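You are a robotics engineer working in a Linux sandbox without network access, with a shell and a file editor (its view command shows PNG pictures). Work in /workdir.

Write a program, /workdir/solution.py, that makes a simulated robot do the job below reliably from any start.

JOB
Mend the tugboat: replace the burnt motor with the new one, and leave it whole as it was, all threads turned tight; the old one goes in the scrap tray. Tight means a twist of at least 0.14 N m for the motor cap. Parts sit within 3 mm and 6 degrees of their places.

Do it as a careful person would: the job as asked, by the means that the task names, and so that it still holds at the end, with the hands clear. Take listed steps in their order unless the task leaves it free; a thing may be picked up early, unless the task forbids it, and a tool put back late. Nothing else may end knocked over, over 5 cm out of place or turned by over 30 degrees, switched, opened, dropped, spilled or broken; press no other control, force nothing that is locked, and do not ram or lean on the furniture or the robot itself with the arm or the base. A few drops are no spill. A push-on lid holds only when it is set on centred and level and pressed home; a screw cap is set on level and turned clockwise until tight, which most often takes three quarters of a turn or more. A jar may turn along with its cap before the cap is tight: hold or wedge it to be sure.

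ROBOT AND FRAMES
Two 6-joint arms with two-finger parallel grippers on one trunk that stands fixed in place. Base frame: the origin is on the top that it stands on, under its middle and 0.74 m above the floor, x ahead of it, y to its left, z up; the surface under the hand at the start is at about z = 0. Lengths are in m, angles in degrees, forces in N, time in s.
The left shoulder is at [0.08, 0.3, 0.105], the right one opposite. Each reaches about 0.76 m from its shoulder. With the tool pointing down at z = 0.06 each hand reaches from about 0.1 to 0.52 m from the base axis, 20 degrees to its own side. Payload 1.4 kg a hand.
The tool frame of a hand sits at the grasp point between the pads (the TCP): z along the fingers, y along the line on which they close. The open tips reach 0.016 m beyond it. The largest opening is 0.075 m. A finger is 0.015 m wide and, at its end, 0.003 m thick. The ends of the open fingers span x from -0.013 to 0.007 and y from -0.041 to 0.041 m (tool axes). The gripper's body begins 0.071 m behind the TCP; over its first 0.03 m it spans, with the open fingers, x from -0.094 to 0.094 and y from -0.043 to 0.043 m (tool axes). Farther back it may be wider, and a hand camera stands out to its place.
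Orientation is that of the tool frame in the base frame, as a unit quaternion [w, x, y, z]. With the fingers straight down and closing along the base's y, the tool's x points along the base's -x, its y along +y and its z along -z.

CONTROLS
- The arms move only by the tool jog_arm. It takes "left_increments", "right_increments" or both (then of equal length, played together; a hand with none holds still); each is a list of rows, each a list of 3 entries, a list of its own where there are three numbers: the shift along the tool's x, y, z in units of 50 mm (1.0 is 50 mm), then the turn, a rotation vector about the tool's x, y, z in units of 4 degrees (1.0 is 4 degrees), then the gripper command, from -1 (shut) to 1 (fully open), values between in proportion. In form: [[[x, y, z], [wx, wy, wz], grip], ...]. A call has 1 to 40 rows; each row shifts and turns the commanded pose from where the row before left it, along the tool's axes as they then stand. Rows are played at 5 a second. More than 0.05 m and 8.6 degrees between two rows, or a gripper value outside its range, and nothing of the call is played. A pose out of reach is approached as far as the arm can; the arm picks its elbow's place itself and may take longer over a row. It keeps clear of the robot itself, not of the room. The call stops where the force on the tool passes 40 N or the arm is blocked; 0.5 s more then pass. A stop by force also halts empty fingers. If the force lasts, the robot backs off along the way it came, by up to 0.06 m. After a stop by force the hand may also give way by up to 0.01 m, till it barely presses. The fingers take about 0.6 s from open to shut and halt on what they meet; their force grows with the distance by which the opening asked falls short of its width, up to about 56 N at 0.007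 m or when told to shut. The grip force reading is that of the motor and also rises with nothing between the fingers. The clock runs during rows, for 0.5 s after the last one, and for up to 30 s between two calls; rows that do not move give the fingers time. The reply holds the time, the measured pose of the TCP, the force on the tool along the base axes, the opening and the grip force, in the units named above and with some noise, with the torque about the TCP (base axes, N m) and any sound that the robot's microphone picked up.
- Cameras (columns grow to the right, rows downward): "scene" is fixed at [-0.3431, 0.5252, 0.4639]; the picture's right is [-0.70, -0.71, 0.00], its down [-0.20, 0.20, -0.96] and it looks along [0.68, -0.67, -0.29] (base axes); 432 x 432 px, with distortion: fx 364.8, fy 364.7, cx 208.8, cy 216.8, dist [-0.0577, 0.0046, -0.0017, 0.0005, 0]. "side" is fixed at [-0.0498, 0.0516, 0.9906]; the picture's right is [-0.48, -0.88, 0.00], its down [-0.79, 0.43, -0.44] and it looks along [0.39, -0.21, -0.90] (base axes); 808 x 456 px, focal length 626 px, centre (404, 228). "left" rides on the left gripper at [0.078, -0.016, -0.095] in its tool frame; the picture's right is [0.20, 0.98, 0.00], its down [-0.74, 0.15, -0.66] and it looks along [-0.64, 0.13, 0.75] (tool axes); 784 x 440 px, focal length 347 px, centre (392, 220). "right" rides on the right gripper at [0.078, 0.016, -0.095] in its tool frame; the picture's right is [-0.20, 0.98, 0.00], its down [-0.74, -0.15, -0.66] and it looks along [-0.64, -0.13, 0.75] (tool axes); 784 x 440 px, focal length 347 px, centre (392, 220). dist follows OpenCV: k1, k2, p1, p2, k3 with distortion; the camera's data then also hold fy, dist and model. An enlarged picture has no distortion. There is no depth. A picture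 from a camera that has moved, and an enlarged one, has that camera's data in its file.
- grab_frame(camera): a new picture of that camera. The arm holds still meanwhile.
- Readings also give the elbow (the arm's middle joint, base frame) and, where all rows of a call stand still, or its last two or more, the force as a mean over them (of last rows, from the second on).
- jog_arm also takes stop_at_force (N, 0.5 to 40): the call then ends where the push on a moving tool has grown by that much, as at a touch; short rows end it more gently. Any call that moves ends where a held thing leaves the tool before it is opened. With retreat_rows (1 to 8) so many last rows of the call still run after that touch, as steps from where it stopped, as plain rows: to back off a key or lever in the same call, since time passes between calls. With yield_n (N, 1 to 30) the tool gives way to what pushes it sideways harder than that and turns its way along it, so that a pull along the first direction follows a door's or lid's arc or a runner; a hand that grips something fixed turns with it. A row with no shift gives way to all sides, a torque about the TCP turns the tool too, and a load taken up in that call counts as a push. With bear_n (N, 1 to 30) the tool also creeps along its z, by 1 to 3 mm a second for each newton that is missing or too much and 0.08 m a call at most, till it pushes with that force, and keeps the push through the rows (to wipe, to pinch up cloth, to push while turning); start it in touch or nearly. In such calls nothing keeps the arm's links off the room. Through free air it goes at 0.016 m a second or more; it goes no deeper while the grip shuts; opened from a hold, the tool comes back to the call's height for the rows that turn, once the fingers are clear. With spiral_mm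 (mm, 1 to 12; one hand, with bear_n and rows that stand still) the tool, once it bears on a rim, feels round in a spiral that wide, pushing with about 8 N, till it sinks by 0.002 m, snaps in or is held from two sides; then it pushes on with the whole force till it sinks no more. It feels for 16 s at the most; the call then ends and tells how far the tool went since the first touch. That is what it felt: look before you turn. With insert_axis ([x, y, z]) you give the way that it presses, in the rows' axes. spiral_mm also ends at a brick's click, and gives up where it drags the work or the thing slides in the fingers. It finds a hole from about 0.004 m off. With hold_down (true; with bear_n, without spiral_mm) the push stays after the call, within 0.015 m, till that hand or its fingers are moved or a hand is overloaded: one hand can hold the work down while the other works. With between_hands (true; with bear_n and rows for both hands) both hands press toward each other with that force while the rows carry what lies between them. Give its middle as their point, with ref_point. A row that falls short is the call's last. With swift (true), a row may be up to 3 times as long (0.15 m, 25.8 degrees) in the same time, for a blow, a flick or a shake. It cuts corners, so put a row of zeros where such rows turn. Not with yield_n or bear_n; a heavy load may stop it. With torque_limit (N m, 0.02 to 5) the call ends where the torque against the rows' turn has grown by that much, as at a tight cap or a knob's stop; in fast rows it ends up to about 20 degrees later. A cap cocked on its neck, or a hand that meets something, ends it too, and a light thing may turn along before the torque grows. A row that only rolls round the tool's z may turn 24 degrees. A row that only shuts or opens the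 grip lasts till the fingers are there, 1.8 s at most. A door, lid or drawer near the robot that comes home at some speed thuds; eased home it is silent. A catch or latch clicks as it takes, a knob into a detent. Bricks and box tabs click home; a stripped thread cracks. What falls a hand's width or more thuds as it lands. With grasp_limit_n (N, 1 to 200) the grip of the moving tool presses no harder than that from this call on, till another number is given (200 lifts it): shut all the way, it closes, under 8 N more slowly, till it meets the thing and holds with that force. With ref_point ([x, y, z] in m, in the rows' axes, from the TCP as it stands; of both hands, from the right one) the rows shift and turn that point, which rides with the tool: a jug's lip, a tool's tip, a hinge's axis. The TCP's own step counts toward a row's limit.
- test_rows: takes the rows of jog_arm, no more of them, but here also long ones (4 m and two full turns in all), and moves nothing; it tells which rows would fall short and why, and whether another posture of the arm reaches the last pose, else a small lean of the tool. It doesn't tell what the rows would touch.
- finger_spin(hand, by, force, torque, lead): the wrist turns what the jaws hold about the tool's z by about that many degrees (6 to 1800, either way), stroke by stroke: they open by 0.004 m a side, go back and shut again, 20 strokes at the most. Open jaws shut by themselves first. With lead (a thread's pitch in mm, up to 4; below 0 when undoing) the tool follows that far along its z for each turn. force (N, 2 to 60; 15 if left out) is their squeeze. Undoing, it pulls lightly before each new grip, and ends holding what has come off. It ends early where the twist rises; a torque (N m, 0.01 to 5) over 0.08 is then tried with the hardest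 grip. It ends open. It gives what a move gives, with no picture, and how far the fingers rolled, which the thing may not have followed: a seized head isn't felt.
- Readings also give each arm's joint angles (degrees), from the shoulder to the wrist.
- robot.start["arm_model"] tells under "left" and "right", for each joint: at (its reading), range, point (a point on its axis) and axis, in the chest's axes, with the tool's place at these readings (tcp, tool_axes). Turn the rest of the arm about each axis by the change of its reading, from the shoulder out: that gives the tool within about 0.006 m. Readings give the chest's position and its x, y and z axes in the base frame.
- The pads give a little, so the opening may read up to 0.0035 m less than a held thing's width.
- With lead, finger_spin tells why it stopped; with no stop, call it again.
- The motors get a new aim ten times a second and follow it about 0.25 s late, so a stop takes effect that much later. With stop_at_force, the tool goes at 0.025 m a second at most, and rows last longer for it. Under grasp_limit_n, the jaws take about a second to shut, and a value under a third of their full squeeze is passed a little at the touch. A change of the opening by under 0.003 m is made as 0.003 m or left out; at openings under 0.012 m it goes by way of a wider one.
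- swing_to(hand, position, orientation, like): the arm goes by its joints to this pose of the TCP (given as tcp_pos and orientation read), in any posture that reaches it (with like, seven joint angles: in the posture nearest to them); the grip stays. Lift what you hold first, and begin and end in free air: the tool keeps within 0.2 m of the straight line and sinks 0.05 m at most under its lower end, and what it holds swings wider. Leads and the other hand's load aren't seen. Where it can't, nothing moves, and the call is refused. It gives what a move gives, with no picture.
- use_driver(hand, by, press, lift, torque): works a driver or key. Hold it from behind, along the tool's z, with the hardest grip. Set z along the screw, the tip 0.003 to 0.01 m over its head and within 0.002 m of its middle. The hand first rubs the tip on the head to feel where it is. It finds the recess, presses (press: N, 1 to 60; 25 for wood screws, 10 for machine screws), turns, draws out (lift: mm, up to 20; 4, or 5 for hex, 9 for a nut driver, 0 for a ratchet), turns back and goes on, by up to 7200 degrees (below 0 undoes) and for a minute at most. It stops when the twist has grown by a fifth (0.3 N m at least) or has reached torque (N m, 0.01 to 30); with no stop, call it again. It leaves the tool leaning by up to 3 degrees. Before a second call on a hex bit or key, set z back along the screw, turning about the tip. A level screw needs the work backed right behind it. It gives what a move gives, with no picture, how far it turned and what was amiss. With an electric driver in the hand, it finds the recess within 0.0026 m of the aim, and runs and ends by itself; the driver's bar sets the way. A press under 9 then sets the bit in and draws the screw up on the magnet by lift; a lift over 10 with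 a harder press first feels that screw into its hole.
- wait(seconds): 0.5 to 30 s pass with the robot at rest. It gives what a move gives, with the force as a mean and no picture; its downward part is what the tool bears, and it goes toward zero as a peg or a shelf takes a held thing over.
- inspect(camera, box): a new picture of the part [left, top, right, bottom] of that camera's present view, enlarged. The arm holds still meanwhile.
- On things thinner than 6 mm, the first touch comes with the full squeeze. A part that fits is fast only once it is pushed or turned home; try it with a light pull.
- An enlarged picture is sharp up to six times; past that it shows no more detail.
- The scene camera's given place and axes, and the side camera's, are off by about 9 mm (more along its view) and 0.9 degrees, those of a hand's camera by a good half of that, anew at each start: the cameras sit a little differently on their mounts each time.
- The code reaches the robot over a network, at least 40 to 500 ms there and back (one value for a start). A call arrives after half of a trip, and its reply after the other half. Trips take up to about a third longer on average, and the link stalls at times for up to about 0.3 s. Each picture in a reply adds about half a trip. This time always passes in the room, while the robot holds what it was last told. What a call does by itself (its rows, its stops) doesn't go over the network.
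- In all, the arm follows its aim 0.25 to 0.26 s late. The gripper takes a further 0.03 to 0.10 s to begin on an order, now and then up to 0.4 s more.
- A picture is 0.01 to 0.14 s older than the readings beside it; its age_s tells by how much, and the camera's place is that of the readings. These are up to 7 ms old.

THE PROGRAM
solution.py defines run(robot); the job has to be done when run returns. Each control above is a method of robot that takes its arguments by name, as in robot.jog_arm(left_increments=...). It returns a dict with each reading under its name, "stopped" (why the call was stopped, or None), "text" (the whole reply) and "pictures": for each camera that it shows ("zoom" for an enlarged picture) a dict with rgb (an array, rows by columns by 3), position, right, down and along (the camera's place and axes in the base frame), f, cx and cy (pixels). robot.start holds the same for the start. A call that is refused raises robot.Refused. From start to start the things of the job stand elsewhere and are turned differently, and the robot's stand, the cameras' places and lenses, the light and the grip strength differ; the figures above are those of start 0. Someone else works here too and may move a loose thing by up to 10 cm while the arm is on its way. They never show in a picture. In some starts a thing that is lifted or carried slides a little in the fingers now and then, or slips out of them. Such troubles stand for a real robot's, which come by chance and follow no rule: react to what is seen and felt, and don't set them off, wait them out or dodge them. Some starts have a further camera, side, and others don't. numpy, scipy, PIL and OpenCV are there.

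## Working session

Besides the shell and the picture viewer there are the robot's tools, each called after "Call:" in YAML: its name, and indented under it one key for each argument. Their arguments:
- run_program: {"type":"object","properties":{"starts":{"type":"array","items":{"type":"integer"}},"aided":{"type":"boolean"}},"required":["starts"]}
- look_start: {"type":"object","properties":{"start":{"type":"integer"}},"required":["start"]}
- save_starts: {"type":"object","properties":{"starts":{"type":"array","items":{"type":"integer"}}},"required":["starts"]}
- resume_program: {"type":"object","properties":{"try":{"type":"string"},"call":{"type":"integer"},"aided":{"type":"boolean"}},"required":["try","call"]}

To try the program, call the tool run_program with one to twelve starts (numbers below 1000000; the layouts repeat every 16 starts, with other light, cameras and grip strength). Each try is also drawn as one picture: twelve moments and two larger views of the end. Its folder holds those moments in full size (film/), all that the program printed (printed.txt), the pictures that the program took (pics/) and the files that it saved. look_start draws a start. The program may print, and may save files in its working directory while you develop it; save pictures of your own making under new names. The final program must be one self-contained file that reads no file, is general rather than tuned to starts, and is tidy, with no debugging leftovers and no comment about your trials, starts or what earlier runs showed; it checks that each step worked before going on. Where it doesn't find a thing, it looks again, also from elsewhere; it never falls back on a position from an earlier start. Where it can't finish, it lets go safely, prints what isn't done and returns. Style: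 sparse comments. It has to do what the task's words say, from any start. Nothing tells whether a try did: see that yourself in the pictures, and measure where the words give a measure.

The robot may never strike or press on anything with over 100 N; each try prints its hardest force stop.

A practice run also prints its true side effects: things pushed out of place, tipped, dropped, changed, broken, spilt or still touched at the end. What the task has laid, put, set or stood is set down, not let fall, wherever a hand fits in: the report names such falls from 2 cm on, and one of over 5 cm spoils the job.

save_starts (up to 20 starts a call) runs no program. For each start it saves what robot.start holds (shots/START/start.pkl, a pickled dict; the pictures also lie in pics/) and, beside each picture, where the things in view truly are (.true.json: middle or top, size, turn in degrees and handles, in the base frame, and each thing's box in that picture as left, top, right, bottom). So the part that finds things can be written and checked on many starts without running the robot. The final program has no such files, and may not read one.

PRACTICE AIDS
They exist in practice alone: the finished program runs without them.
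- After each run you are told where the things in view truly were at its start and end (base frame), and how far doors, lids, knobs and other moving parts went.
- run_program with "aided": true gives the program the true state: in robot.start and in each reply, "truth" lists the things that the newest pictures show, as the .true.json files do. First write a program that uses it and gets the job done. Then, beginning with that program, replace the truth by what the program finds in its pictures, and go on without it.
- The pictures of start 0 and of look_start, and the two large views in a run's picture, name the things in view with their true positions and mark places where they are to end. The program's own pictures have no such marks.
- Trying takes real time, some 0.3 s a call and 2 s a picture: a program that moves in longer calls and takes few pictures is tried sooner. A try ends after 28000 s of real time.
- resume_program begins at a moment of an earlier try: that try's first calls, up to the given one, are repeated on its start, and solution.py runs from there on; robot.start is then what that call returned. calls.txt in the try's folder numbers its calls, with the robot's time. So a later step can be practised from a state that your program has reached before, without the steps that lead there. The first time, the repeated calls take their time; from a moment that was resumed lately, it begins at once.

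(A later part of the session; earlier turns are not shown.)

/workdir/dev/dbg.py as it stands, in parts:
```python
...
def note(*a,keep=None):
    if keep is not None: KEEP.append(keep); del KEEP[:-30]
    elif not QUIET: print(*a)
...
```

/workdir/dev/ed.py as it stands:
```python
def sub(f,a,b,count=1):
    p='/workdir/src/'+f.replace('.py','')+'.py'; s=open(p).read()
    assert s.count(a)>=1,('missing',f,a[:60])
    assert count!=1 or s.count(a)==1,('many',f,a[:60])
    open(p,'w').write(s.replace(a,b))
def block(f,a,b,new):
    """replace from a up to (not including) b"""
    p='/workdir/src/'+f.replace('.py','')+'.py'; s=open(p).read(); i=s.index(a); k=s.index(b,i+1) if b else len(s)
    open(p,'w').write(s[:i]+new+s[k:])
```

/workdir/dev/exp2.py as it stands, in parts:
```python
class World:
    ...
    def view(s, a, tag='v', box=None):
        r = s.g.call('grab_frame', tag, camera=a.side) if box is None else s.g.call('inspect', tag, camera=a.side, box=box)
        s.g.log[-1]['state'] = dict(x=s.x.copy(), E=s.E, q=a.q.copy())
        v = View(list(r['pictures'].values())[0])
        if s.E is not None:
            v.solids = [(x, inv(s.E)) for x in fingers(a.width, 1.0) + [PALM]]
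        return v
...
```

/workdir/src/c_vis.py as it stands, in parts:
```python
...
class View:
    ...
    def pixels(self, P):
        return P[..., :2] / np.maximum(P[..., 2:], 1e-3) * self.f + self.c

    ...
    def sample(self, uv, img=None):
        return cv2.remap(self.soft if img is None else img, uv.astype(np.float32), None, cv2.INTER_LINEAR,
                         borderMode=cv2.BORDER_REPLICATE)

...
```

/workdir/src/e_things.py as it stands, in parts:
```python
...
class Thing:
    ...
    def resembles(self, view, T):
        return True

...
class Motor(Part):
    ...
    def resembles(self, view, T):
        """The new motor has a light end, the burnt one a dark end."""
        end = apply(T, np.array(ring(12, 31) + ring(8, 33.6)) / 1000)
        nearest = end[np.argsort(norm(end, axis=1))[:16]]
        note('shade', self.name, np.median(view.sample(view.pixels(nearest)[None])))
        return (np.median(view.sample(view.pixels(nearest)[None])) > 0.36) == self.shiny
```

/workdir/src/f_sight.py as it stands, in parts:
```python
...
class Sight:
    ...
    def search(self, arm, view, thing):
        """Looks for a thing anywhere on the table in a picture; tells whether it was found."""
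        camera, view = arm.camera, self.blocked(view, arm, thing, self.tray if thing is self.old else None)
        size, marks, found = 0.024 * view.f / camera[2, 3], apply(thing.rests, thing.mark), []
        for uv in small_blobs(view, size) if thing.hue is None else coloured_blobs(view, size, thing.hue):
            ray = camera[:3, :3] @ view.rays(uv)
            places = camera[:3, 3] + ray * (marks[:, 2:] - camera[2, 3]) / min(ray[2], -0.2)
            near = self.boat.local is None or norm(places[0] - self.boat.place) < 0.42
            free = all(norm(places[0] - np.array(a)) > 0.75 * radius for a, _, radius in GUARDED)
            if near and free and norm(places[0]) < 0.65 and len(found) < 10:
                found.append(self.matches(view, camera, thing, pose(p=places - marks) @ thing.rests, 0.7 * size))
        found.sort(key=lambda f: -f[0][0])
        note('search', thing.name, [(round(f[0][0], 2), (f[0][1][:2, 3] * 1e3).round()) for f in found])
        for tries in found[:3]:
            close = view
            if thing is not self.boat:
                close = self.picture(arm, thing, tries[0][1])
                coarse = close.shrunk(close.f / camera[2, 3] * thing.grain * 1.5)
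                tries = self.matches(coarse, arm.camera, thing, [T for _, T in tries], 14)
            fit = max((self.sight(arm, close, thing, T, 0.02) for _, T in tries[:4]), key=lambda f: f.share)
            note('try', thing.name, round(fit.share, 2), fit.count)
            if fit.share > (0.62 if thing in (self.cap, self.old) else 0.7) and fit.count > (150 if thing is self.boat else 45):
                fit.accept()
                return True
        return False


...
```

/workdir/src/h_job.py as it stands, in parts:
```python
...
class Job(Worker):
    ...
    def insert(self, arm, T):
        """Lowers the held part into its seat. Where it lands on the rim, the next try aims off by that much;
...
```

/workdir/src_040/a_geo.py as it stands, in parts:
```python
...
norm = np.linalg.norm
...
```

```bash
cd /workdir; cat src/g_plan* src/b_arm*; cat dev/x_lib.py
```

```text
# Planning

def off_segment(P, a, b):
    d = np.subtract(b, a)
    along = np.clip(((P - a) * d).sum(-1, keepdims=True) / (d * d).sum(-1, keepdims=True), 0, 1)
    return norm(P - a - along * d, axis=-1)


def joint_line(a, b):
    """Joint angles from a to b, one for each row."""
    return np.linspace(a, b, int(np.max(abs(b - a) / [3, 3, 4, 6, 7, 8])) + 2)[1:]


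class Planner(Sight):
    """Chooses arms, grasps, places and ways that keep clear of everything known."""
    PARK = np.array([0, -30, 105, 82, 90, 0])

    def __init__(self, robot):
        super().__init__(robot)
        self.busy, self.dice = None, np.random.default_rng(0)

    def gaps(self, arm, q, width, *but):
        """Room round each ball of the hand and each corner of its load, in each posture."""
        balls = hand_balls(width, arm.eye)
        balls[:, 3] += 0.0005 + 0.03 * norm(balls[:, :3], axis=1)
        if arm.load and arm.load not in but:
            balls = np.r_[balls, np.pad(apply(arm.load.local, arm.load.corners), ((0, 0), (0, 1)))]
        bones = arm.chain.bones(q)[:, :, None]
        P = np.concatenate([apply(arm.fk(q), balls[:, :3]), bones[:, 2]], 1)
        other = self.arms[arm is self.arms[0]]
        idle = other.posture(self.PARK) if other is self.busy else other.q
        limbs = [other.chain.base, *other.chain.bones(idle), other.fk(idle)[:3, 3]]
        rods = TRUNK + [(arm.chain.base, bones[:, 0], 0.045), (bones[:, 0], bones[:, 1], 0.04)]
        guarded = GUARDED + [(a, b, 0.095) for a, b in zip(limbs, limbs[1:])]
        room = P[..., 2]
        for a, b, radius in rods:
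            room = np.minimum(room, off_segment(P, a, b) - radius)
        for solid, T in self.bodies(arm.load, *but):
            normals, offsets = solid.placed(T)
            room = np.minimum(room, np.max([P @ n + d for n, d in zip(normals, offsets)], 0))
        radii = np.r_[balls[:, 3], 0.05]
        guard = np.min([off_segment(P, a, b) - radius for a, b, radius in guarded], 0) - radii
        return np.minimum(room - radii, np.maximum(guard, 0.1 * guard))

    def costs(self, arm, part, poses, grasps):
        """How awkward each grasp is for each pose of a part; infinite where it cannot be done."""
        G = poses[:, None] @ grasps
        cost, ok = np.full(G.shape[:2], np.inf), abs(G[..., 2, 1]) < 0.12
        q = arm.ik(shift(z=np.array([0, part.rise]))[:, None] @ G[ok])
        room = arm.chain.room(q).min(0)
        ok[ok], q, room = room > 2.5, q[:, room > 2.5], room[room > 2.5]
        gaps = np.minimum(*[self.gaps(arm, at, part.opening, part) for at in q])
        awkward = 6 / room + np.maximum(55 - q[0, :, 2], 0) / 25 + np.maximum(abs(q[0, :, 0]) - 50, 0) / 15 + 1 + G[ok][:, 2, 2]
        awkward += sum(3 * np.exp(-(norm(q[0] - at, axis=-1) / 25) ** 2) for at in arm.barred)
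        tight = 0.25 * np.exp(-gaps / 0.007).sum(-1) + 4000 * np.maximum(-gaps.min(-1), 0)
        cost[ok] = np.where(gaps.min(-1) > -0.002, awkward + tight, np.inf)
        return cost + part.drawbacks(grasps, arm.eye)

    def ease(self, arm, part, poses):
        """Like costs, for the best of the poses that look alike."""
        cost = self.costs(arm, part, part.alike(poses), part.grasps)
        return cost.reshape(len(poses), -1, len(part.grasps)).min(1)

    def spots(self, part, rests, count):
        """Resting poses on bare mat, away from the well and the other things, the best first."""
        places, room = self.chart.spots()
        places = apply(self.boat.T, places) * [1, 1, 0]
        others = [t for t in self.things if t is not part and t.local is not None and t.on is None]
        worth = sum(np.minimum(norm(places - t.place * [1, 1, 0], axis=1), 0.16 if t in (self.boat, self.new) else 0.12)
                    for t in others)
        for thing in others:
            room = np.minimum(room, thing.clearance(places))
        room = room - norm(part.corners[:, :2], axis=1).max()
        worth = (worth + 4 * np.minimum(room, 0.02)) * (room > 0.003)
        chosen = []
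        for i in np.argsort(-worth):
            if worth[i] > 0 and len(chosen) < count and all(norm(places[i] - places[j]) > 0.04 for j in chosen):
                chosen.append(i)
        if not chosen:
            raise Trouble(f'there is no room for the {part.name}')
        poses = (pose(p=places[chosen])[:, None] @ rests).reshape(-1, 4, 4)
        return poses, np.repeat(25 * (worth.max() - worth[chosen]), len(rests))

    def choose(self, part, targets, extra):
        """The arm and tool pose that take a part to one of the targets most easily. If none can,
        the part first goes to a place from which another grasp can; that place is then the target."""
        arms = [arm for arm in self.arms if arm.sighted]
        here = part.alike(part.T[None])
        take = np.array([self.costs(arm, part, here, part.grasps) + 0.3 * (arm is not self.busy) for arm in arms])
        give = np.array([(self.ease(arm, part, targets) + extra[:, None]).min(0, initial=np.inf) for arm in arms])
        total = take + give[:, None]
        if total.min() > 7:
            stops, detour = self.spots(part, part.rests, 10)
            ease = np.array([self.ease(arm, part, stops) for arm in arms])
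            detour = detour + (ease + give[:, None]).min((0, 2)) + 3 + 3 * (stops[:, 2, 2] > 0.5)
            relay = take + (ease + detour[:, None]).min(1, initial=np.inf)[:, None]
            if relay.min() < total.min():
                total, targets, extra = relay, stops, detour
        if total.min() == np.inf:
            raise Mishap(f'no grasp was found for the {part.name}')
        a, spin, grasp = np.unravel_index(total.argmin(), total.shape)
        note('choose', part.name, arms[a].side, spin, grasp, round(total.min(), 1), round(take[a, spin, grasp], 1), len(targets))
        return arms[a], here[spin] @ part.grasps[grasp], targets, extra

    def target(self, arm, targets, extra):
        """The pose, among the targets, in which the held part is set down most easily."""
        part = arm.load
        poses, grasp = part.alike(targets), inv(part.local)
        cost = self.costs(arm, part, poses, grasp[None])[:, 0] + np.repeat(extra, len(poses) // len(targets))
        cost += np.nan_to_num(abs(arm.ik(poses @ grasp) - arm.q).max(-1)) / 150
        note('target', part.name, round(cost.min(), 1), poses[cost.argmin(), :3, 3] * 1e3)
        return poses[cost.argmin()] if cost.min() < np.inf else None

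    def stroke(self):
        """The arm, grasp and run of angles that turn the cap most easily."""
        angles, best = np.arange(0, 720, 5), (np.inf,)
        for arm in [arm for arm in self.arms if arm.sighted]:
            cost = self.costs(arm, self.cap, self.boat.T @ pose(rz(angles[:72])) @ Cap.seat, self.cap.grasps[:7])
            for grasp, column in zip(self.cap.grasps, np.tile(cost.T, 2)):
                for n in range(5, 41):
                    means = np.lib.stride_tricks.sliding_window_view(column, n).mean(1)
                    i = means.argmin()
                    total = means[i] + 120 / n + 0.3 * (arm is not self.busy)
                    if total < best[0]:
                        best = total, arm, grasp, angles[i:i + n]
        if best[0] == np.inf:
            raise Trouble('the cap is out of reach')
        note('stroke', round(best[0], 1), best[1].side, np.degrees(np.arcsin(-best[2][0, 2])).round(), best[3][[0, -1]])
        return best[1:]

    def lookout(self, arm, place):
        """How poorly the best of many high postures shows a place, and that posture."""
        q = arm.posture(self.dice.uniform([-25, -40, 70, 50, 40, -115], [50, 10, 115, 90, 140, 115], (8000, 6)))
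        camera = arm.fk(q) @ arm.eye
        P, ray = apply(inv(camera), place), place - camera[:, :3, 3]
        off = norm(P[:, :2] / np.maximum(P[:, 2:], 0.01) - [0, -0.27], axis=1) + abs(q - arm.q).max(1) / 1000
        off += 0.3 * norm(ray[:, :2], axis=1) / abs(ray[:, 2]) + np.maximum(0.3 + ray[:, 2], 0) * 3
        best = np.argsort(off + 9 * (arm.chain.room(q) < 3))[:100]
        off = off[best] + 9 * (self.gaps(arm, q[best], arm.width).min(-1) < 0.03)
        return off.min(), q[best[off.argmin()]]

    def route(self, arm, goal, strays=0):
        """Joint angles that lead to the goal, by way of raised or folded postures where need be."""
        nodes = [arm.q, goal]
        for q in nodes[:2] + [(arm.q + goal) / 2]:
            near = [q + np.r_[0, k * (self.PARK - q)[1:4], 0, 0] for k in (0.3, 0.6, 1)]
            near += [q - [0, lift, 0, 0, 0, 0] for lift in (6, 13, 25) if q[1] - lift > -50]
            near += [*arm.ik(shift(z=[0.03, 0.07]) @ arm.fk(q))]
            near += [*self.dice.normal(q - [0, 8, 0, 0, 0, 0], [10, 10, 10, 20, 20, 25], (strays, 6))]
            nodes += [at for at in near if arm.chain.room(at) > 2 and self.gaps(arm, at[None], arm.width).min() > 0.008]
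        floor = min(self.gaps(arm, np.array(nodes[:2]), arm.width).min() - 0.002, 0.004)
        cost = np.zeros((len(nodes),) * 2)
        for i, j in zip(*np.triu_indices(len(nodes), 1)):
            gaps = self.gaps(arm, joint_line(nodes[i], nodes[j]), arm.width).min(-1)
            cost[i, j] = (gaps.min() > floor) * (2 + (1 + 12 * np.maximum(1 - gaps / 0.03, 0) ** 2).sum())
            if j == 1 and gaps.min() > 0.025:
                break
        towards, i, path = shortest_path(cost, directed=False, indices=1, return_predecessors=True)[1], 0, []
        if towards[0] < 0 and strays:
            raise Mishap('no clear way was found')
        if towards[0] < 0:
            return self.route(arm, goal, 12)
        while i != 1:
            path, i = path + list(joint_line(nodes[i], nodes[towards[i]])), towards[i]
        return path


# Arms

class Arm:
    """One arm. Its readings differ from the truth by joint offsets, which the looks estimate."""
    STILL = np.array([0.04, 0.05, 0.05, 0.08, 0.08, 0.2])
    RUN_UP = np.array([0.5, 0.7, 0.8, -1.0, 0.9, 0.7])
    SAG = np.array([0, 0.5, -0.4, 0.5, 0, 0])
    STIFFNESS = np.array([80, 80, 80, 10, 10, 10])

    def __init__(self, robot, side):
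        self.robot, self.side = robot, side
        self.chain = Chain(robot.start['arm_model'][side], np.array(robot.start['chest position']))
        self.read(robot.start)
        self.aim, self.lag, self.way = self.q, np.array([0.3, 1.0, 1.0, 1.2, 0.9, 0.6]), np.zeros(6)
        self.bias, self.drift, self.looked_from = self.SAG, np.zeros(6), self.q
        self.grip, self.load, self.heard, self.sighted, self.glimpses = 1.0, None, '', False, []
        self.guarded, self.barred = False, []
        picture = robot.start['pictures'][side]
        axes = Rot.from_matrix(np.transpose([picture[k] for k in ('right', 'down', 'along')]))
        self.eye, self.gain = inv(self.chain.fk(self.q)) @ pose(axes.as_matrix(), picture['position']), np.float32(1 / 255)

    def read(self, reply):
        s = self.side
        R = Rot.from_quat(np.roll(reply[s + '_orientation'], -1)).as_matrix()
        self.q = self.chain.ik(pose(R, reply[s + '_tcp_pos']))
        self.width = reply[s + '_gripper_width']
        self.force, self.torque = np.array(reply[s + '_ft_force']), np.array(reply[s + '_wrist_torque'])

    @property
    def T(self):
        return self.fk(self.q)

    @property
    def camera(self):
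        return self.T @ self.eye

    def fk(self, q):
        return self.chain.fk(q + self.bias + self.drift)

    def ik(self, T):
        return self.chain.ik(T) - self.bias - self.drift

    def posture(self, q):
        """The right arm's joint angles, mirrored for the left one."""
        return np.array(q, float) if self.side == 'right' else np.multiply(q, [-1, 1, 1, 1, -1, -1]) + [0, 0, 0, 0, 180, 0]

    def send(self, aims, rest=0, **options):
        """Plays joint aims as rows; returns why the motion stopped, if it did."""
        rows, stopped, told = [], None, ''
        for q in aims:
            D = untwist(self.chain.fk(self.aim), self.chain.fk(q))
            n = int(max(norm(D[:3]) / 0.048, norm(D[3:]) / 0.145)) + 1
            rows += [[(rotv(-D[3:] * i / n) @ D[:3] / n / 0.05).tolist(), (np.degrees(D[3:]) / n / 4).tolist(), self.grip]
                     for i in range(n)]
            self.aim = q
        rows += [[[0, 0, 0], [0, 0, 0], self.grip]] * rest
        while rows and not stopped:
            reply = self.robot.jog_arm(**{self.side + '_increments': rows[:40]}, **options)
            self.read(reply)
            rows, stopped, told = rows[40:], reply['stopped'], told + reply['text']
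        self.heard = ''.join(line for line in told.split('\n') if 'heard' in line) or self.heard
        self.guarded = 'would meet' in told
        if stopped or 'out of reach' in told:
            self.aim = self.q
        if self.load and self.width < self.load.width(self.T) - 0.008:
            thing, self.load = self.load, None
            thing.lose()
            raise Mishap(f'the {thing.name} slipped out of the fingers')
        return stopped

    def follow(self, path, free=True):
        """Runs along joint angles, leading each joint by the lag that its friction causes. In free air
        the lead is taken off at the end, and what is still missed corrects the idea of the commanded pose."""
        start = at = self.q
        lead, way, aims = np.clip(self.aim - at, -self.lag, self.lag), self.way, []
        for q in path:
            moving = abs(q - at) > self.STILL
            way = np.where(moving, np.sign(q - at), way)
            lead, at = np.where(moving, way * self.lag, lead), np.where(moving, q, at)
            aims.append(np.clip(at + lead, self.chain.lo + 0.3, self.chain.hi - 0.3))
        if self.send(aims + aims[-1:] * 2 + [at] * free):
            raise Mishap('the arm was stopped on its way')
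        if free and self.aim is at:
            miss = (at - self.q) * (at != start)
            note('miss', miss) if abs(miss).max() > 1.5 else 0
            small = np.clip(miss, -0.5, 0.5)
            self.lag = np.clip(self.lag + 0.2 * small * way * (way == -self.way), 0.1, 2.0)
            self.aim = at - np.clip(miss, -2, 2) + 0.35 * small
        self.way = way

    def line(self, T, step=0.012, free=True):
        path = self.ik(between(self.T, T, step)[1:])
        if self.chain.room(path).min() < -4:
            raise Mishap('a pose is out of reach')
        self.follow(path, free)

    def land(self, T, free=True):
        """Comes down onto a pose with a run-up of every joint, as a short step would stick or jump."""
        q = self.ik(T)
        path = self.ik(between(self.T, self.fk(q - self.RUN_UP))[1:]) if self.chain.room(q) > -2 else q[None]
        if self.chain.room(path).min() < -2:
            raise Mishap('a pose is out of reach')
        self.follow([*path, path[-1], q], free)
        if self.guarded:
            self.barred += [q, q]
            raise Mishap('the hand would meet the robot')

    def bearing(self, q, force):
        """The aim that pushes straight down with a force, without a twist, from the posture q."""
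        sinks = (self.fk(q)[2, 3] - self.fk(q + 1e-3 * np.eye(6))[:, 2, 3]) / np.radians(1e-3)
        return q + np.degrees(force * sinks / self.STIFFNESS)

    def fingers(self, width, force=200):
        self.grip = float(np.clip(width / 0.0375 - 1, -1, 1))
        self.send([self.q], 2 if width else 6, grasp_limit_n=force)


import pickle, time, builtins, traceback, warnings, copy
np.set_printoptions(precision=2,suppress=True,linewidth=220,legacy='1.25')
_f=open('out.txt','w'); _G=None
def note(*a,keep=None):
    if a and isinstance(a[0],str) and a[0] in('seated','stroked','insert','set','clasp','measure') and _G.truth:
        key='cap' if a[0]=='stroked' else a[1]; t=[v for k,v in _G.truth.items() if key in k]
        if t: a+=('TRUE',t[0]['n'],t[0].get('centre'),t[0].get('tilt'),t[0].get('foot_top_z'))
    if keep is None: builtins.print(f'[{_G.n}]' if _G else '',*a,file=_f,flush=True)
    if a and a[0]=='STEP': _G.save(a[1])
def print(*a):
    builtins.print(*a); note('PRINT',*a)
class Spy:
    def __init__(s, robot):
        s.robot=robot; s.start=dict(robot.start); s.Refused=robot.Refused; s.log=[]; s.n=0; s.job=None; s.truth={}; s.t0=time.time()
    def state(s):
        j=s.job; ix=lambda o: None if o is None else (j.things+j.arms).index(o)
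        return dict(arms=[{k:(ix(v) if k=='load' else copy.copy(v)) for k,v in a.__dict__.items() if k not in('robot','chain','glimpses')} for a in j.arms],
            things=[(ix(t.on),t.local,t.last) for t in j.things],doubt=j.doubt.copy(),open=j.boat.model is j.boat.hull,busy=ix(j.busy),fixtures=[(f.v,T) for f,T in j.fixtures])
    def save(s,name):
        pickle.dump(dict(s.state(),seen=s.job.chart.seen,bare=s.job.chart.bare,step=name,model=s.start['arm_model']),open(f'state{s.n}.pkl','wb'))
        note('real',round(time.time()-s.t0),'cpu',round(time.process_time()))
    def __getattr__(s,name):
        def call(**kw):
            t=time.time(); r=getattr(s.robot,name)(**kw); s.n+=1
            d={k:v for k,v in r.items() if k!='pictures'}
            d['pictures']={c:{k:v for k,v in p.items() if k!='rgb'} for c,p in (r.get('pictures') or {}).items()}
            s.log.append(dict(n=s.n,name=name,kw=kw,r=d,real=time.time()-t,state=s.state() if d['pictures'] and s.job else None))
            for t in r.get('truth') or []: s.truth[t['name']]=dict(t,n=s.n)
            if 'left_tcp_pos' in r:
                extra=[l for l in r['text'].split('\n') if not l.startswith(('left_','right_','chest','time','right joints','left joints'))]
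                if r['stopped'] or 'heard' in r['text'] or 'short' in r['text']: note('  robot:',' | '.join(extra)[:300])
            return r
        return call
def restore(j,d):
    every=j.things+j.arms; at=lambda i: None if i is None else every[i]
    for a,x in zip(j.arms,d['arms']): a.__dict__.update(x); a.load=at(x['load'])
    for t,(on,local,last) in zip(j.things,d['things']): t.on,t.local,t.last=at(on),local,last
    j.doubt,j.busy,j.fixtures=d['doubt'],at(d['busy']),[(Solid(v*1000),T) for v,T in d['fixtures']]
    j.boat.model=j.boat.hull if d.get('open',j.cabin.on is not j.boat or j.old.on is not j.boat) else Boat().model
    if 'seen' in d: j.chart.seen,j.chart.bare=d['seen'],d['bare']
_run,_Job=run,Job
class Job(_Job):
    def __init__(s,g):
        d=pickle.load(open('/workdir/runs/'+RESUME,'rb')) if RESUME else None
        if d: g.start['arm_model']=d['model']; g.start['pictures']=pickle.load(open('/workdir/shots/1/start.pkl','rb'))['pictures']
        super().__init__(g); g.job=s; s.first=None
        if d: restore(s,d); s.first=d['step']
    def steps(s):
        L=super().steps(); names=[n for n,_ in L]
        return L[names.index(s.first) if s.first else 0:LAST]
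def run(robot):
    global _G
    g=_G=Spy(robot)
    try: _run(g)
    except Exception: print(traceback.format_exc())
    g.save('end'); pickle.dump(g.log,open('log.pkl','wb'))
```

```bash
cd /workdir; python3 - <<'E'
import sys; sys.path.insert(0,'dev')
from ed import *
sub('f_sight',"""            if fit.share > (0.62 if thing in (self.cap, self.old) else 0.7) and fit.count > (150 if thing is self.boat else 45):
""","""            share, count = 0.62 if thing in (self.cap, self.old) else 0.7, 150 if thing is self.boat else 45
            if fit.share > share and fit.count > count and thing.resembles(close, fit.T):
""")
sub('e_things',"""        nearest = end[np.argsort(norm(end, axis=1))[:16]]
        note('shade', self.name, np.median(view.sample(view.pixels(nearest)[None])))
        return (np.median(view.sample(view.pixels(nearest)[None])) > 0.36) == self.shiny""","""        shade = np.median(view.sample(view.pixels(end[np.argsort(norm(end, axis=1))[:16]])[None]))
        note('shade', self.name, shade)
        return (shade > 0.45) == self.shiny""")
E
cat src/a_geo.py src/c_vis.py src/d_model.py; dev/mk.sh
```

```text
"""Replaces the burnt motor of the tugboat. Lengths in m (model corners in mm), angles in degrees."""
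import cv2
import numpy as np
from scipy.sparse.csgraph import shortest_path
from scipy.spatial import ConvexHull
from scipy.spatial.transform import Rotation as Rot


class Trouble(Exception):
    """The job cannot go on."""


class Mishap(Trouble):
    """A step went wrong and can be tried again."""


# Geometry

def rotv(v):
    v = np.asarray(v, float)
    a = np.sqrt(v @ v)
    if a < 1e-12:
        return np.eye(3)
    x, y, z = v / a
    K = np.array([[0, -z, y], [z, 0, -x], [-y, x, 0]])
    return np.eye(3) + np.sin(a) * K + (1 - np.cos(a)) * K @ K


def logr(R):
    return Rot.from_matrix(R).as_rotvec()


def about(axis, deg):
    a = np.radians(deg)
    i, j = (axis + 1) % 3, (axis + 2) % 3
    R = np.zeros(np.shape(a) + (3, 3))
    R[..., axis, axis] = 1
    R[..., i, i] = R[..., j, j] = np.cos(a)
    R[..., j, i] = np.sin(a)
    R[..., i, j] = -np.sin(a)
    return R


def rx(deg):
    return about(0, deg)


def ry(deg):
    return about(1, deg)


def rz(deg):
    return about(2, deg)


def pose(R=np.eye(3), p=(0, 0, 0)):
    T = np.zeros(np.broadcast_shapes(np.shape(R)[:-2], np.shape(p)[:-1]) + (4, 4))
    T[..., :3, :3], T[..., :3, 3], T[..., 3, 3] = R, p, 1
    return T


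def shift(x=0.0, y=0.0, z=0.0):
    return pose(p=np.stack(np.broadcast_arrays(x, y, z), -1))


def inv(T):
    R = np.swapaxes(T[..., :3, :3], -1, -2)
    return pose(R, -(R @ T[..., :3, 3:])[..., 0])


def apply(T, P):
    P = np.asarray(P, float)
    return P @ np.swapaxes(T[..., :3, :3], -1, -2) + (T[..., None, :3, 3] if P.ndim > 1 else T[..., :3, 3])


def twist(T, x):
    return T @ pose(rotv(x[3:]), x[:3])


def untwist(A, B):
    D = inv(A) @ B
    return np.r_[D[:3, 3], logr(D[:3, :3])]


def gap(A, B):
    """Distance and angle between two poses."""
    x = untwist(A, B)
    return norm(x[:3]), np.degrees(norm(x[3:]))


def between(A, B, step=0.01, turn=5.0):
    d, a = gap(A, B)
    x = untwist(A, B)
    return np.array([twist(A, x * s) for s in np.linspace(0, 1, int(max(d / step, a / turn)) + 2)])


def jacobian(f, n):
    """How the pose f(x) twists with each of the n entries of x."""
    T = f(np.zeros(n))
    return np.array([untwist(T, f(1e-5 * e)) / 1e-5 for e in np.eye(n)]).T


def heading(v):
    return np.degrees(np.arctan2(v[..., 1], v[..., 0]))


def wrap(deg):
    return (deg + 180) % 360 - 180


norm = np.linalg.norm
DOWN = np.diag([-1.0, 1.0, -1.0])


class Chain:
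    """A swivel, three hinges in one plane and a two-joint wrist, measured off the arm model."""

    def __init__(self, model, chest):
        keep = norm(model['axis'], axis=1) > 0.5
        points, axes = np.array(model['point'])[keep] + chest, np.array(model['axis'])[keep]
        sign = np.where([1, 0, 0, 0, 1, 1], np.sign(axes[0, 2]), 1)
        mid = np.array([0, 0, 0, 0, 90, 0])
        at = (np.array(model['at'])[keep] - mid) * sign + mid
        self.lo, self.hi = np.sort((np.array(model['range'])[keep].T - mid) * sign + mid, 0)
        self.base = points[0] * [1, 1, 0]
        wrist = points[4] + axes[4] * ((points[5] - points[4]) @ axes[4])
        flat = (np.array([*points[1:4], wrist]) - self.base) @ rz(at[0]) @ [1, 0, 1j]
        self.shoulder = flat[0]
        self.links = np.diff(flat) * np.exp(1j * np.radians(np.cumsum(at[1:4])))
        self.tip = (model['tcp'] + chest - wrist) @ self.axes(at)

    @staticmethod
    def axes(q):
        return rz(q[..., 0]) @ ry(q[..., 1:4].sum(-1) - 180) @ rx(90 - q[..., 4]) @ rz(-q[..., 5]) @ DOWN

    def bones(self, q):
        """Shoulder, elbow, wrist hinge and wrist."""
        steps = self.links * np.exp(-1j * np.radians(np.cumsum(q[..., 1:4], -1)))
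        flat = self.shoulder + np.cumsum(np.concatenate([0 * steps[..., :1], steps], -1), -1)
        a = np.radians(q[..., :1])
        return self.base + np.stack([flat.real * np.cos(a), flat.real * np.sin(a), flat.imag], -1)

    def fk(self, q):
        R = self.axes(q)
        return pose(R, self.bones(q)[..., 3, :] + R @ self.tip)

    def ik(self, T):
        """Joint angles with the elbow up; NaN where the pose is too far."""
        R = T[..., :3, :3]
        wrist = T[..., :3, 3] - R @ self.tip - self.base
        swivel = heading(wrist)
        M = rz(-swivel) @ R @ DOWN
        pitch = np.degrees(np.arctan2(M[..., 0, 2], M[..., 2, 2])) + 180
        side = 90 + np.degrees(np.arcsin(np.clip(M[..., 1, 2], -1, 1)))
        roll = -np.degrees(np.arctan2(M[..., 1, 0], M[..., 1, 1]))
        upper, fore, last = self.links
        w = np.hypot(wrist[..., 0], wrist[..., 1]) + 1j * wrist[..., 2] - self.shoulder
        w = w - last * np.exp(-1j * np.radians(pitch))
        cos = (abs(w) ** 2 + abs(upper) ** 2 - abs(fore) ** 2) / (2 * abs(w) * abs(upper))
        arm = w / abs(w) * abs(upper) * np.exp(1j * np.arccos(np.where(abs(cos) < 1, cos, np.nan)))
        lift = np.degrees(np.angle(upper * arm.conj()))
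        bend = np.degrees(np.angle(fore * (w - arm).conj())) - lift
        return np.stack([swivel, lift, wrap(bend - 90) + 90, wrap(pitch - lift - bend), side, roll], -1)

    def room(self, q):
        """Least distance of the joints from their limits."""
        return np.nan_to_num(np.minimum(q - self.lo, self.hi - q).min(-1), nan=-90)


# Pictures

ANY = (np.nan,) * 3
OPPONENT = np.array([[0.33, 1.0, 0.5], [0.33, -1.0, 0.5], [0.33, 0.0, -1.0]], np.float32)


class Solid:
    """A convex body of one colour."""

    def __init__(self, corners, colour=ANY, edges=True):
        self.v, self.colour, self.edges = np.asarray(corners, float) / 1000, colour, edges
        faces = ConvexHull(self.v).equations
        self.planes = faces[np.unique(faces.round(5), axis=0, return_index=True)[1]]

    def placed(self, T):
        normals = self.planes[:, :3] @ T[:3, :3].T
        return normals, self.planes[:, 3] - normals @ T[:3, 3]

    def depth(self, T, rays):
        """Depth at which each ray from the origin enters the body placed at T."""
        normals, offsets = self.placed(T)
        slope = rays @ normals.T
        t = -offsets / np.where(abs(slope) < 1e-12, 1e-12, slope)
        enter, leave = np.where(slope < 0, t, -np.inf).max(1), np.where(slope >= 0, t, np.inf).min(1)
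        return np.where((enter < leave) & (enter > 0), enter, np.inf)


class View:
    """A picture, with the bodies (in the camera's frame) that may hide what is looked for."""

    def __init__(self, img, f, centre, blocks=()):
        self.img, self.f, self.c, self.blocks = img, f, centre, list(blocks)
        self.size = np.array(img.shape[1::-1])
        self.soft = cv2.GaussianBlur(img, (0, 0), 0.7)

    def shrunk(self, k):
        k = max(1, int(round(k)))
        img = cv2.resize(self.img, None, fx=1 / k, fy=1 / k, interpolation=cv2.INTER_AREA)
        return View(img, self.f / k, (self.c + 0.5) / k - 0.5, self.blocks)

    def pixels(self, P):
        return P[..., :2] / np.maximum(P[..., 2:], 1e-3) * self.f + self.c

    def rays(self, uv):
        return np.concatenate([(uv - self.c) / self.f, np.ones(uv.shape[:-1] + (1,))], -1)

    def inside(self, uv, margin=3):
        return ((uv >= margin) & (uv < self.size - margin)).all(-1)

    def sample(self, uv, img=None):
        return cv2.remap(self.soft if img is None else img, uv.astype(np.float32), None, cv2.INTER_LINEAR,
                         borderMode=cv2.BORDER_REPLICATE)

    def hidden(self, margin):
        """Mask of the pixels within a margin of the blocking bodies."""
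        mask = np.zeros(self.img.shape[:2], np.uint8)
        for solid, T in self.blocks:
            P = apply(T, solid.v)
            if P[:, 2].max() > 0:
                cv2.fillConvexPoly(mask, cv2.convexHull(np.clip(self.pixels(P), -1e5, 1e5).astype(np.int32)), 1)
        return cv2.dilate(mask, np.ones((2 * margin + 1,) * 2, np.uint8))


def step_score(seen, colour, ground):
    """How well a step of colour that is seen agrees with one from a ground to a body's colour. Where either
    is ANY, all contrast counts; for a vivid body chiefly that towards its own hue."""
    seen, wanted, hue = seen @ OPPONENT, (colour - ground) @ OPPONENT, colour @ OPPONENT * [0, 1, 1]
    size, contrast, vivid = norm(wanted, axis=-1), norm(seen, axis=-1), norm(hue, axis=-1)
    along = (seen * wanted).sum(-1) / size
    across = np.sqrt(np.maximum(contrast ** 2 - along ** 2, 0))
    plain, tinted = np.tanh(contrast / 0.15), np.tanh((seen * hue).sum(-1) / np.maximum(vivid, 0.4) / 0.15)
    vague = 0.2 * (plain + np.where(vivid > 0.4, np.maximum(tinted, 0), plain))
    return np.where(np.isnan(size), vague, (along - 0.5 * across) / size)


class Outline:
    """Points on the visible silhouettes of a model, each with the colours expected inside and outside it."""

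    def __init__(self, view, model, T, ground, spacing=4.0):
        found = [np.zeros((0, 6))]
        for k, solid in enumerate(model):
            P = apply(T, solid.v)
            if not solid.edges or P[:, 2].min() < 0.01:
                continue
            uv = view.pixels(P)
            a = cv2.convexHull(uv.astype(np.float32), returnPoints=False).ravel()
            b = np.roll(a, -1)
            side = uv[b] - uv[a]
            length = np.hypot(*side.T) + 1e-9
            ends = np.cumsum(length)
            n = int(np.clip(ends[-1] / spacing, 8, 400))
            at = (np.arange(n) + 0.5) * ends[-1] / n
            i = np.searchsorted(ends, at)
            f = 1 - (ends[i] - at) / length[i]
            f = f * P[a[i], 2] / (f * P[a[i], 2] + (1 - f) * P[b[i], 2])
            points = solid.v[a[i]] + f[:, None] * (solid.v[b[i]] - solid.v[a[i]])
            found.append(np.c_[points, side[i, 1] / length[i], -side[i, 0] / length[i], np.full(n, k)])
        found = np.concatenate(found)
        found = found[view.inside(view.pixels(apply(T, found[:, :3])))]
        points, normals, owner = found[:, :3], found[:, 3:5], found[:, 5]
        P = apply(T, points)
        across = np.array([-0.4, -1.6, 0.4, 1.6])[:, None, None]
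        rays = view.rays(view.pixels(P) + across * normals).reshape(-1, 3)
        scene = [(solid, T) for solid in model] + view.blocks
        depths = np.array([s.depth(at, rays) for s, at in scene] + [np.full(len(rays), 1e3)])
        hit, depth = depths.argmin(0).reshape(4, -1), depths.min(0).reshape(4, -1)
        colour = np.array([s.colour for s in model] + [ANY] * len(view.blocks) + [ground])[hit]
        mixed = (abs(colour[::2] - colour[1::2]).sum(-1) > 0.05).any(0)
        ok = (hit[0] == owner) & (depth[2] > P[:, 2] - 0.0015) & ~mixed & ~(norm(colour[0] - colour[2], axis=1) < 0.12)
        self.points, self.normals, self.owner, self.colours = points[ok], normals[ok], owner[ok], colour[::2, ok, None]

    def match(self, view, T, reach):
        """The best edge along each normal, and how far it can be trusted."""
        uv = view.pixels(apply(T, self.points))
        k = np.arange(-reach - 2, reach + 2.01, 0.5)
        profile = view.sample(uv[:, None] + k[:, None] * self.normals[:, None])
        score = step_score(profile[:, :-4] - profile[:, 4:], *self.colours)
        before, at, after, k = score[:, :-2], score[:, 1:-1], score[:, 2:], k[3:-3]
        worth = np.where((at >= before) & (at > after), at, 0) * np.exp(-0.5 * (k / (reach + 0.5)) ** 2)
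        best = np.arange(len(uv)), worth.argmax(1)
        a, b, c = before[best], at[best], after[best]
        away = k[best[1]] + np.clip(0.25 * (a - c) / np.minimum(a - 2 * b + c, -1e-9), -1, 1)
        level = max(np.percentile(b, 70), 0.15)
        trust = np.where((worth[best] > 0) & (b > 0.25 * level), np.minimum(b / level, 1), 0)
        return uv + away[:, None] * self.normals, trust

    def misfit(self, view, T, edges):
        P = apply(T, self.points)
        pull = np.c_[self.normals, -(self.normals * P[:, :2]).sum(1) / P[:, 2]] * view.f / P[:, 2:] @ T[:3, :3]
        return ((edges - view.pixels(P)) * self.normals).sum(1), np.c_[pull, np.cross(self.points, pull)]


class Fit:
    """The pose near a guess (camera frame) that lays a model's outline on the picture's edges, with
    the share and the count of the points that meet an edge, and whether every piece in sight has some."""

    def __init__(self, view, model, guess, spread, ground, start, reaches):
        prior = np.linalg.inv(spread)
        self.T, self.spread, self.share, self.count, self.whole = start, spread, 0.0, 0, False
        T = start
        for reach in reaches:
            outline = Outline(view, model, T, ground)
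            if len(outline.points) < 12:
                return
            for _ in range(2):
                edges, trust = outline.match(view, T, reach)
                for _ in range(3):
                    miss, J = outline.misfit(view, T, edges)
                    w = trust / (1 + (miss / (0.4 * reach)) ** 2) ** 2 / max(1.0, 0.3 * reach) ** 2
                    H = J.T @ (J * w[:, None]) + prior
                    T = twist(T, np.linalg.solve(H, J.T @ (w * miss) - prior @ untwist(guess, T)))
        good = (trust > 0) & (abs(miss) < 1.0)
        self.T, self.spread, self.share, self.count = T, np.linalg.inv(H), good.mean(), good.sum()
        pieces = [good[outline.owner == k] for k in range(len(model))]
        self.whole = self.share > 0.75 or all(piece.mean() > 0.1 for piece in pieces if len(piece) >= 15)
        note(keep=(self, view, outline, good))


def slide(view, model, T, ground, reach):
    """Turns the line of sight by up to reach pixels onto the best edges; gives a score and the pose."""
    outline = Outline(view, model, T, ground, 6.0)
    if len(outline.points) < 10:
        return 0.0, T
    uv = view.pixels(apply(T, outline.points))
    blurred = cv2.GaussianBlur(view.img, (0, 0), 1.3)
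    k = np.arange(-(reach // 2), reach // 2 + 1) * 2.0
    moves = np.stack(np.meshgrid(k, k), -1).reshape(-1, 2)
    at, n = uv[:, None] + moves, 2 * outline.normals[:, None]
    score = step_score(view.sample(at - n, blurred) - view.sample(at + n, blurred), *outline.colours)
    score = np.clip(score, 0, 0.35).sum(0) / (len(uv) + 5)
    a, b = view.rays(uv.mean(0)), view.rays(uv.mean(0) + moves[score.argmax()])
    return score.max(), pose(rotv(np.cross(a, b) / norm(a) / norm(b))) @ T


def coloured_blobs(view, size, channel):
    """Middles of the patches in which one colour channel stands out, the largest first."""
    main, b, c = np.roll(np.moveaxis(view.soft, -1, 0), -channel, 0)
    mask = (main - np.maximum(b, c) > 0.12 * (main + b + c) + 0.02) & (view.hidden(2) == 0)
    mask = cv2.morphologyEx(mask.astype(np.uint8), cv2.MORPH_OPEN, np.ones((5, 5), np.uint8))
    _, _, stats, middles = cv2.connectedComponentsWithStats(mask)
    return [middles[i] for i in np.argsort(-stats[:, 4]) if i and stats[i, 4] > size ** 2]


def small_blobs(view, size):
    """Middles of the patches of about that many pixels that have edges all round, the clearest first."""
    img = np.sqrt(view.soft) @ OPPONENT
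    free = view.hidden(3) == 0
    gx, gy = (cv2.Sobel(img, -1, *d) * free[..., None] for d in ((1, 0), (0, 1)))
    xx, xy, yy = (cv2.GaussianBlur(p.sum(-1), (0, 0), 0.4 * size) for p in (gx * gx, gx * gy, gy * gy))
    weakest = xx + yy - np.hypot(xx - yy, 2 * xy)
    top = cv2.dilate(weakest, np.ones((int(size),) * 2, np.uint8))
    rows, cols = np.nonzero(free & (weakest == top) & (weakest > 2 * np.median(np.r_[0, weakest[free]])))
    return list(np.c_[cols, rows][np.argsort(-weakest[rows, cols])].astype(float))


# Models

TAN, DARK, STEEL, RED = (0.78, 0.66, 0.44), (0.2, 0.2, 0.2), (0.7, 0.7, 0.72), (0.72, 0.17, 0.16)
WHITE, CREAM, LIGHT, GREY = (0.8, 0.78, 0.74), (0.75, 0.73, 0.68), (0.9, 0.88, 0.84), (0.55, 0.54, 0.5)
YELLOW, BRASS, ORANGE, BROWN = (0.75, 0.52, 0.06), (0.65, 0.5, 0.12), (0.75, 0.35, 0.1), (0.25, 0.17, 0.14)
MAT, BLUE, GLASS = (0.35, 0.45, 0.55), (0.1, 0.25, 0.65), (0.15, 0.3, 0.5)


def prism(outline, z0, z1):
    return [(x, y, z) for z in (z0, z1) for x, y in outline]


def box(x0, x1, y0, y1, z0, z1):
    return prism([(x0, y0), (x1, y0), (x1, y1), (x0, y1)], z0, z1)


def ring(r, z, x=0, y=0, n=32):
    return [(x + r * np.cos(a), y + r * np.sin(a), z) for a in np.arange(n) * 2 * np.pi / n]


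def drum(r, z0, z1, x=0, y=0, n=32):
    return ring(r, z0, x, y, n) + ring(r, z1, x, y, n)


def boat_model():
    """The open boat in its cradle; the origin is on the table under the well, x points to the bow."""
    half = [(-90.8, 15.7), (-85.2, 27.8), (-72, 35.4), (-30, 37.4), (20.2, 37.4), (52, 33.4), (77.5, 21.6), (95.3, 5.8)]
    deck = np.array([(x, -y) for x, y in half] + [(98.5, 0)] + half[::-1])
    out = (np.roll(deck, -1, 0) - deck) @ [[0, -1], [1, 0]]
    out /= norm(out, axis=1)[:, None]
    rail = deck + 2.85 * (out + np.roll(out, 1, 0)) / (1 + (out * np.roll(out, 1, 0)).sum(1))[:, None]
    parts = [Solid(box(-112.1, 112.1, -55.8, 55.8, 0, 9.7), STEEL),
             Solid(prism(deck, 43, 44), TAN), Solid(prism(rail, 40.8, 43.9), DARK),
             Solid(prism(rail * 0.97, 39, 40) + prism(rail * [0.8, 0.5], 14, 15), RED, False),
             Solid(drum(20.15, 44, 55.4), WHITE), Solid(drum(16.3, 55.4, 66), WHITE), Solid(drum(12.75, 66, 66.02), GREY)]
    for s in (-1, 1):
        for x0, x1, y0, y1, x2, y2 in ((s * 29.15, s * 32.5, -20.4, 20.4, s * 29.45, 20.4),
                                       (-29.15, 29.15, s * 20.45, s * 23.45, 29.15, s * 20.75)):
            parts += [Solid(box(x0, x1, y0, y1, 47.3, 47.31) + box(x0, x2, y0, y2, 49.05, 49.06), LIGHT),
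                      Solid(box(x0, x1, y0, y1, 44, 47.3), GREY, False)]
        parts += [Solid(drum(3.7, 9.7, 11.6, x, s * 50.4, 12), DARK) for x in (-106.7, 106.7)]
        for x in (-56.35, 50.3):
            parts += [Solid(box(x - 6, x + 6, s * 32.2, s * 50.2, 45, 48.7), STEEL),
                      Solid(box(x - 6, x + 6, s * 42, s * 50.2, 9.7, 45), STEEL, False)]
    for x in (-72.4, 76.5):
        parts += [Solid(drum(4.1, 53, 54, x, 0, 12), DARK), Solid(drum(3, 44, 53, x, 0, 8), DARK, False)]
    bulk = [box(-112, 112, -56, 56, 0, 10), prism(rail[::2], 0, 47), drum(21, 0, 56, n=8), drum(17, 0, 66, n=8)]
    bulk += [box(x - 6, x + 6, -50, 50, 0, 49) for x in (-56, 50)] + [box(x - 4, x + 4, -4, 4, 0, 54) for x in (-72, 76)]
    return parts, [Solid(b) for b in bulk]


def cabin_model():
    parts = [Solid(box(-37, 37, -27, 27, 45.4, 47.9), RED),
             Solid(box(-35.6, 35.6, -25.1, 25.1, 0, 45.4) + box(-35, 35, -25.7, 25.7, 0, 45.4), WHITE),
             Solid(ring(10.1, 47.9, -15.2) + ring(9.3, 66, -15.2), YELLOW), Solid(drum(9.35, 66, 72, -15.2), DARK)]
    parts += [Solid(box(35.5, 35.9, y - 5.95, y + 5.95, 27.4, 38.8), GLASS) for y in (-14.7, 0, 14.7)]
    return parts, [Solid(box(-37, 37, -27, 27, 0, 48)), Solid(drum(10.5, 48, 72, -15, n=8))]


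def cap_model():
    parts = [Solid(drum(19.8, 0, 25.5) + ring(19.1, 28) + ring(18.3, 29), BLUE)]
    return parts, [Solid(drum(20.5, 0, 29, n=8))]


def motor_model(can, end):
    """The origin is at the pinion's tip."""
    parts = [Solid(drum(2.8, 0.3, 7, n=12)), Solid(ring(11.3, 7) + drum(12, 7.7, 28.6), can),
             Solid(drum(12, 28.6, 32.9) + ring(11.3, 33.6), end), Solid(drum(4, 33.6, 35.2, n=16), BRASS)]
    return parts, [Solid(drum(12.5, 7, 35, n=8)), Solid(drum(3, 0, 7, n=4))]


def tray_model():
    parts = [Solid(box(-50, 50, -37, 37, 0, 22) + box(-47, 47, -40, 40, 0, 22), ORANGE)]
    walls = [box(-50, 50, s * 36, s * 40, 0, 22) for s in (-1, 1)] + [box(s * 46, s * 50, -40, 40, 0, 22) for s in (-1, 1)]
    return parts, [Solid(b) for b in walls + [box(-50, 50, -40, 40, 0, 4)]]


def leaflet_model(x0, x1):
    """A leaning sheet with its foot on the x axis, solid down to the table; fingertips may pass its toe."""
    return Solid([(x, y, z) for x in (x0, x1) for y, z in ((14, 0), (14, 24), (152, 267), (195, 267), (195, 0))])


def hand_model(width, slack=0.0):
    tip = [(7, 0, 16), (7, 2.8, 16.5), (-4.2, 0, 16.4), (-4.2, 2, 15.4), (7.3, 0, -11.3), (7.3, 7.5, -11.3),
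           (-45, 0, -32), (-45, 2, -34)]
    root = [(7.3, 0.5, -11.3), (7.3, 7.5, -11.3), (-45, 0.5, -33), (7.7, 22.5, -48), (7.7, 0.5, -48),
            (-60, 1, -48), (-60, 8, -48)]
    parts = [Solid(box(-100, 9, -70, 70, -90, -58), DARK, False)]
    for s in (-1, 1):
        for shape in (tip, root, box(-62, 8, 0, 23, -64, -48)):
            corners = [(x, s * (width * 500 + 0.16 + y + (slack if y > 1 else -slack)), z + slack) for x, y, z in shape]
            parts.append(Solid(corners, DARK, shape in (tip, root)))
    return parts


def hand_balls(width, eye):
    """Balls (x, y, z, radius) that stand for the hand, its camera and its line of sight."""
    finger = [(7, 3, 16, 0), (-5, 2, 16, 0), (7, 5, 2, 0), (-20, 2, 0, 1), (7, 8, -12, 1), (-32, 2, -14, 2),
              (-45, 3, -27, 3), (7, 15, -30, 2), (-20, 8, -30, 2), (7, 23, -48, 3), (-25, 15, -48, 3), (-60, 8, -40, 3)]
    balls = [(x, s * (width * 500 + y), z, r) for x, y, z, r in finger for s in (-1, 1)]
    balls += [(x, y, z, 4) for x, z in ((-96, -50), (-75, -47), (-45, -62), (-20, -62), (6, -62), (6, -90), (-96, -72))
              for y in (-43, -21, 0, 21, 43)]
    balls += [(-46, 0, -110, 33), (-46, 0, -140, 33), (-44, 0, -170, 42), (25, 0, -118, 18), (55, 0, -118, 18)]
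    sight = [[*eye[:3, 3] * k, 0.003] for k in (0.3, 0.5, 0.7)]
    return np.r_[np.array(balls) / 1000, sight, [[*apply(eye, [0, 0, -0.014]), 0.023]]]


TRUNK = [((0, 0, 0), (0, 0, 0.015), 0.056), ((0, 0, 0), (0, 0, 0.1), 0.042), ((0, 0, 0.1), (-0.12, 0, 0.55), 0.03)]
GUARDED = [((0, 0, 0), (0, 0, 0.05), 0.068)] + [((0.05, y, 0), (0.05, y, 0.014), 0.125) for y in (-0.3, 0.3)]
```

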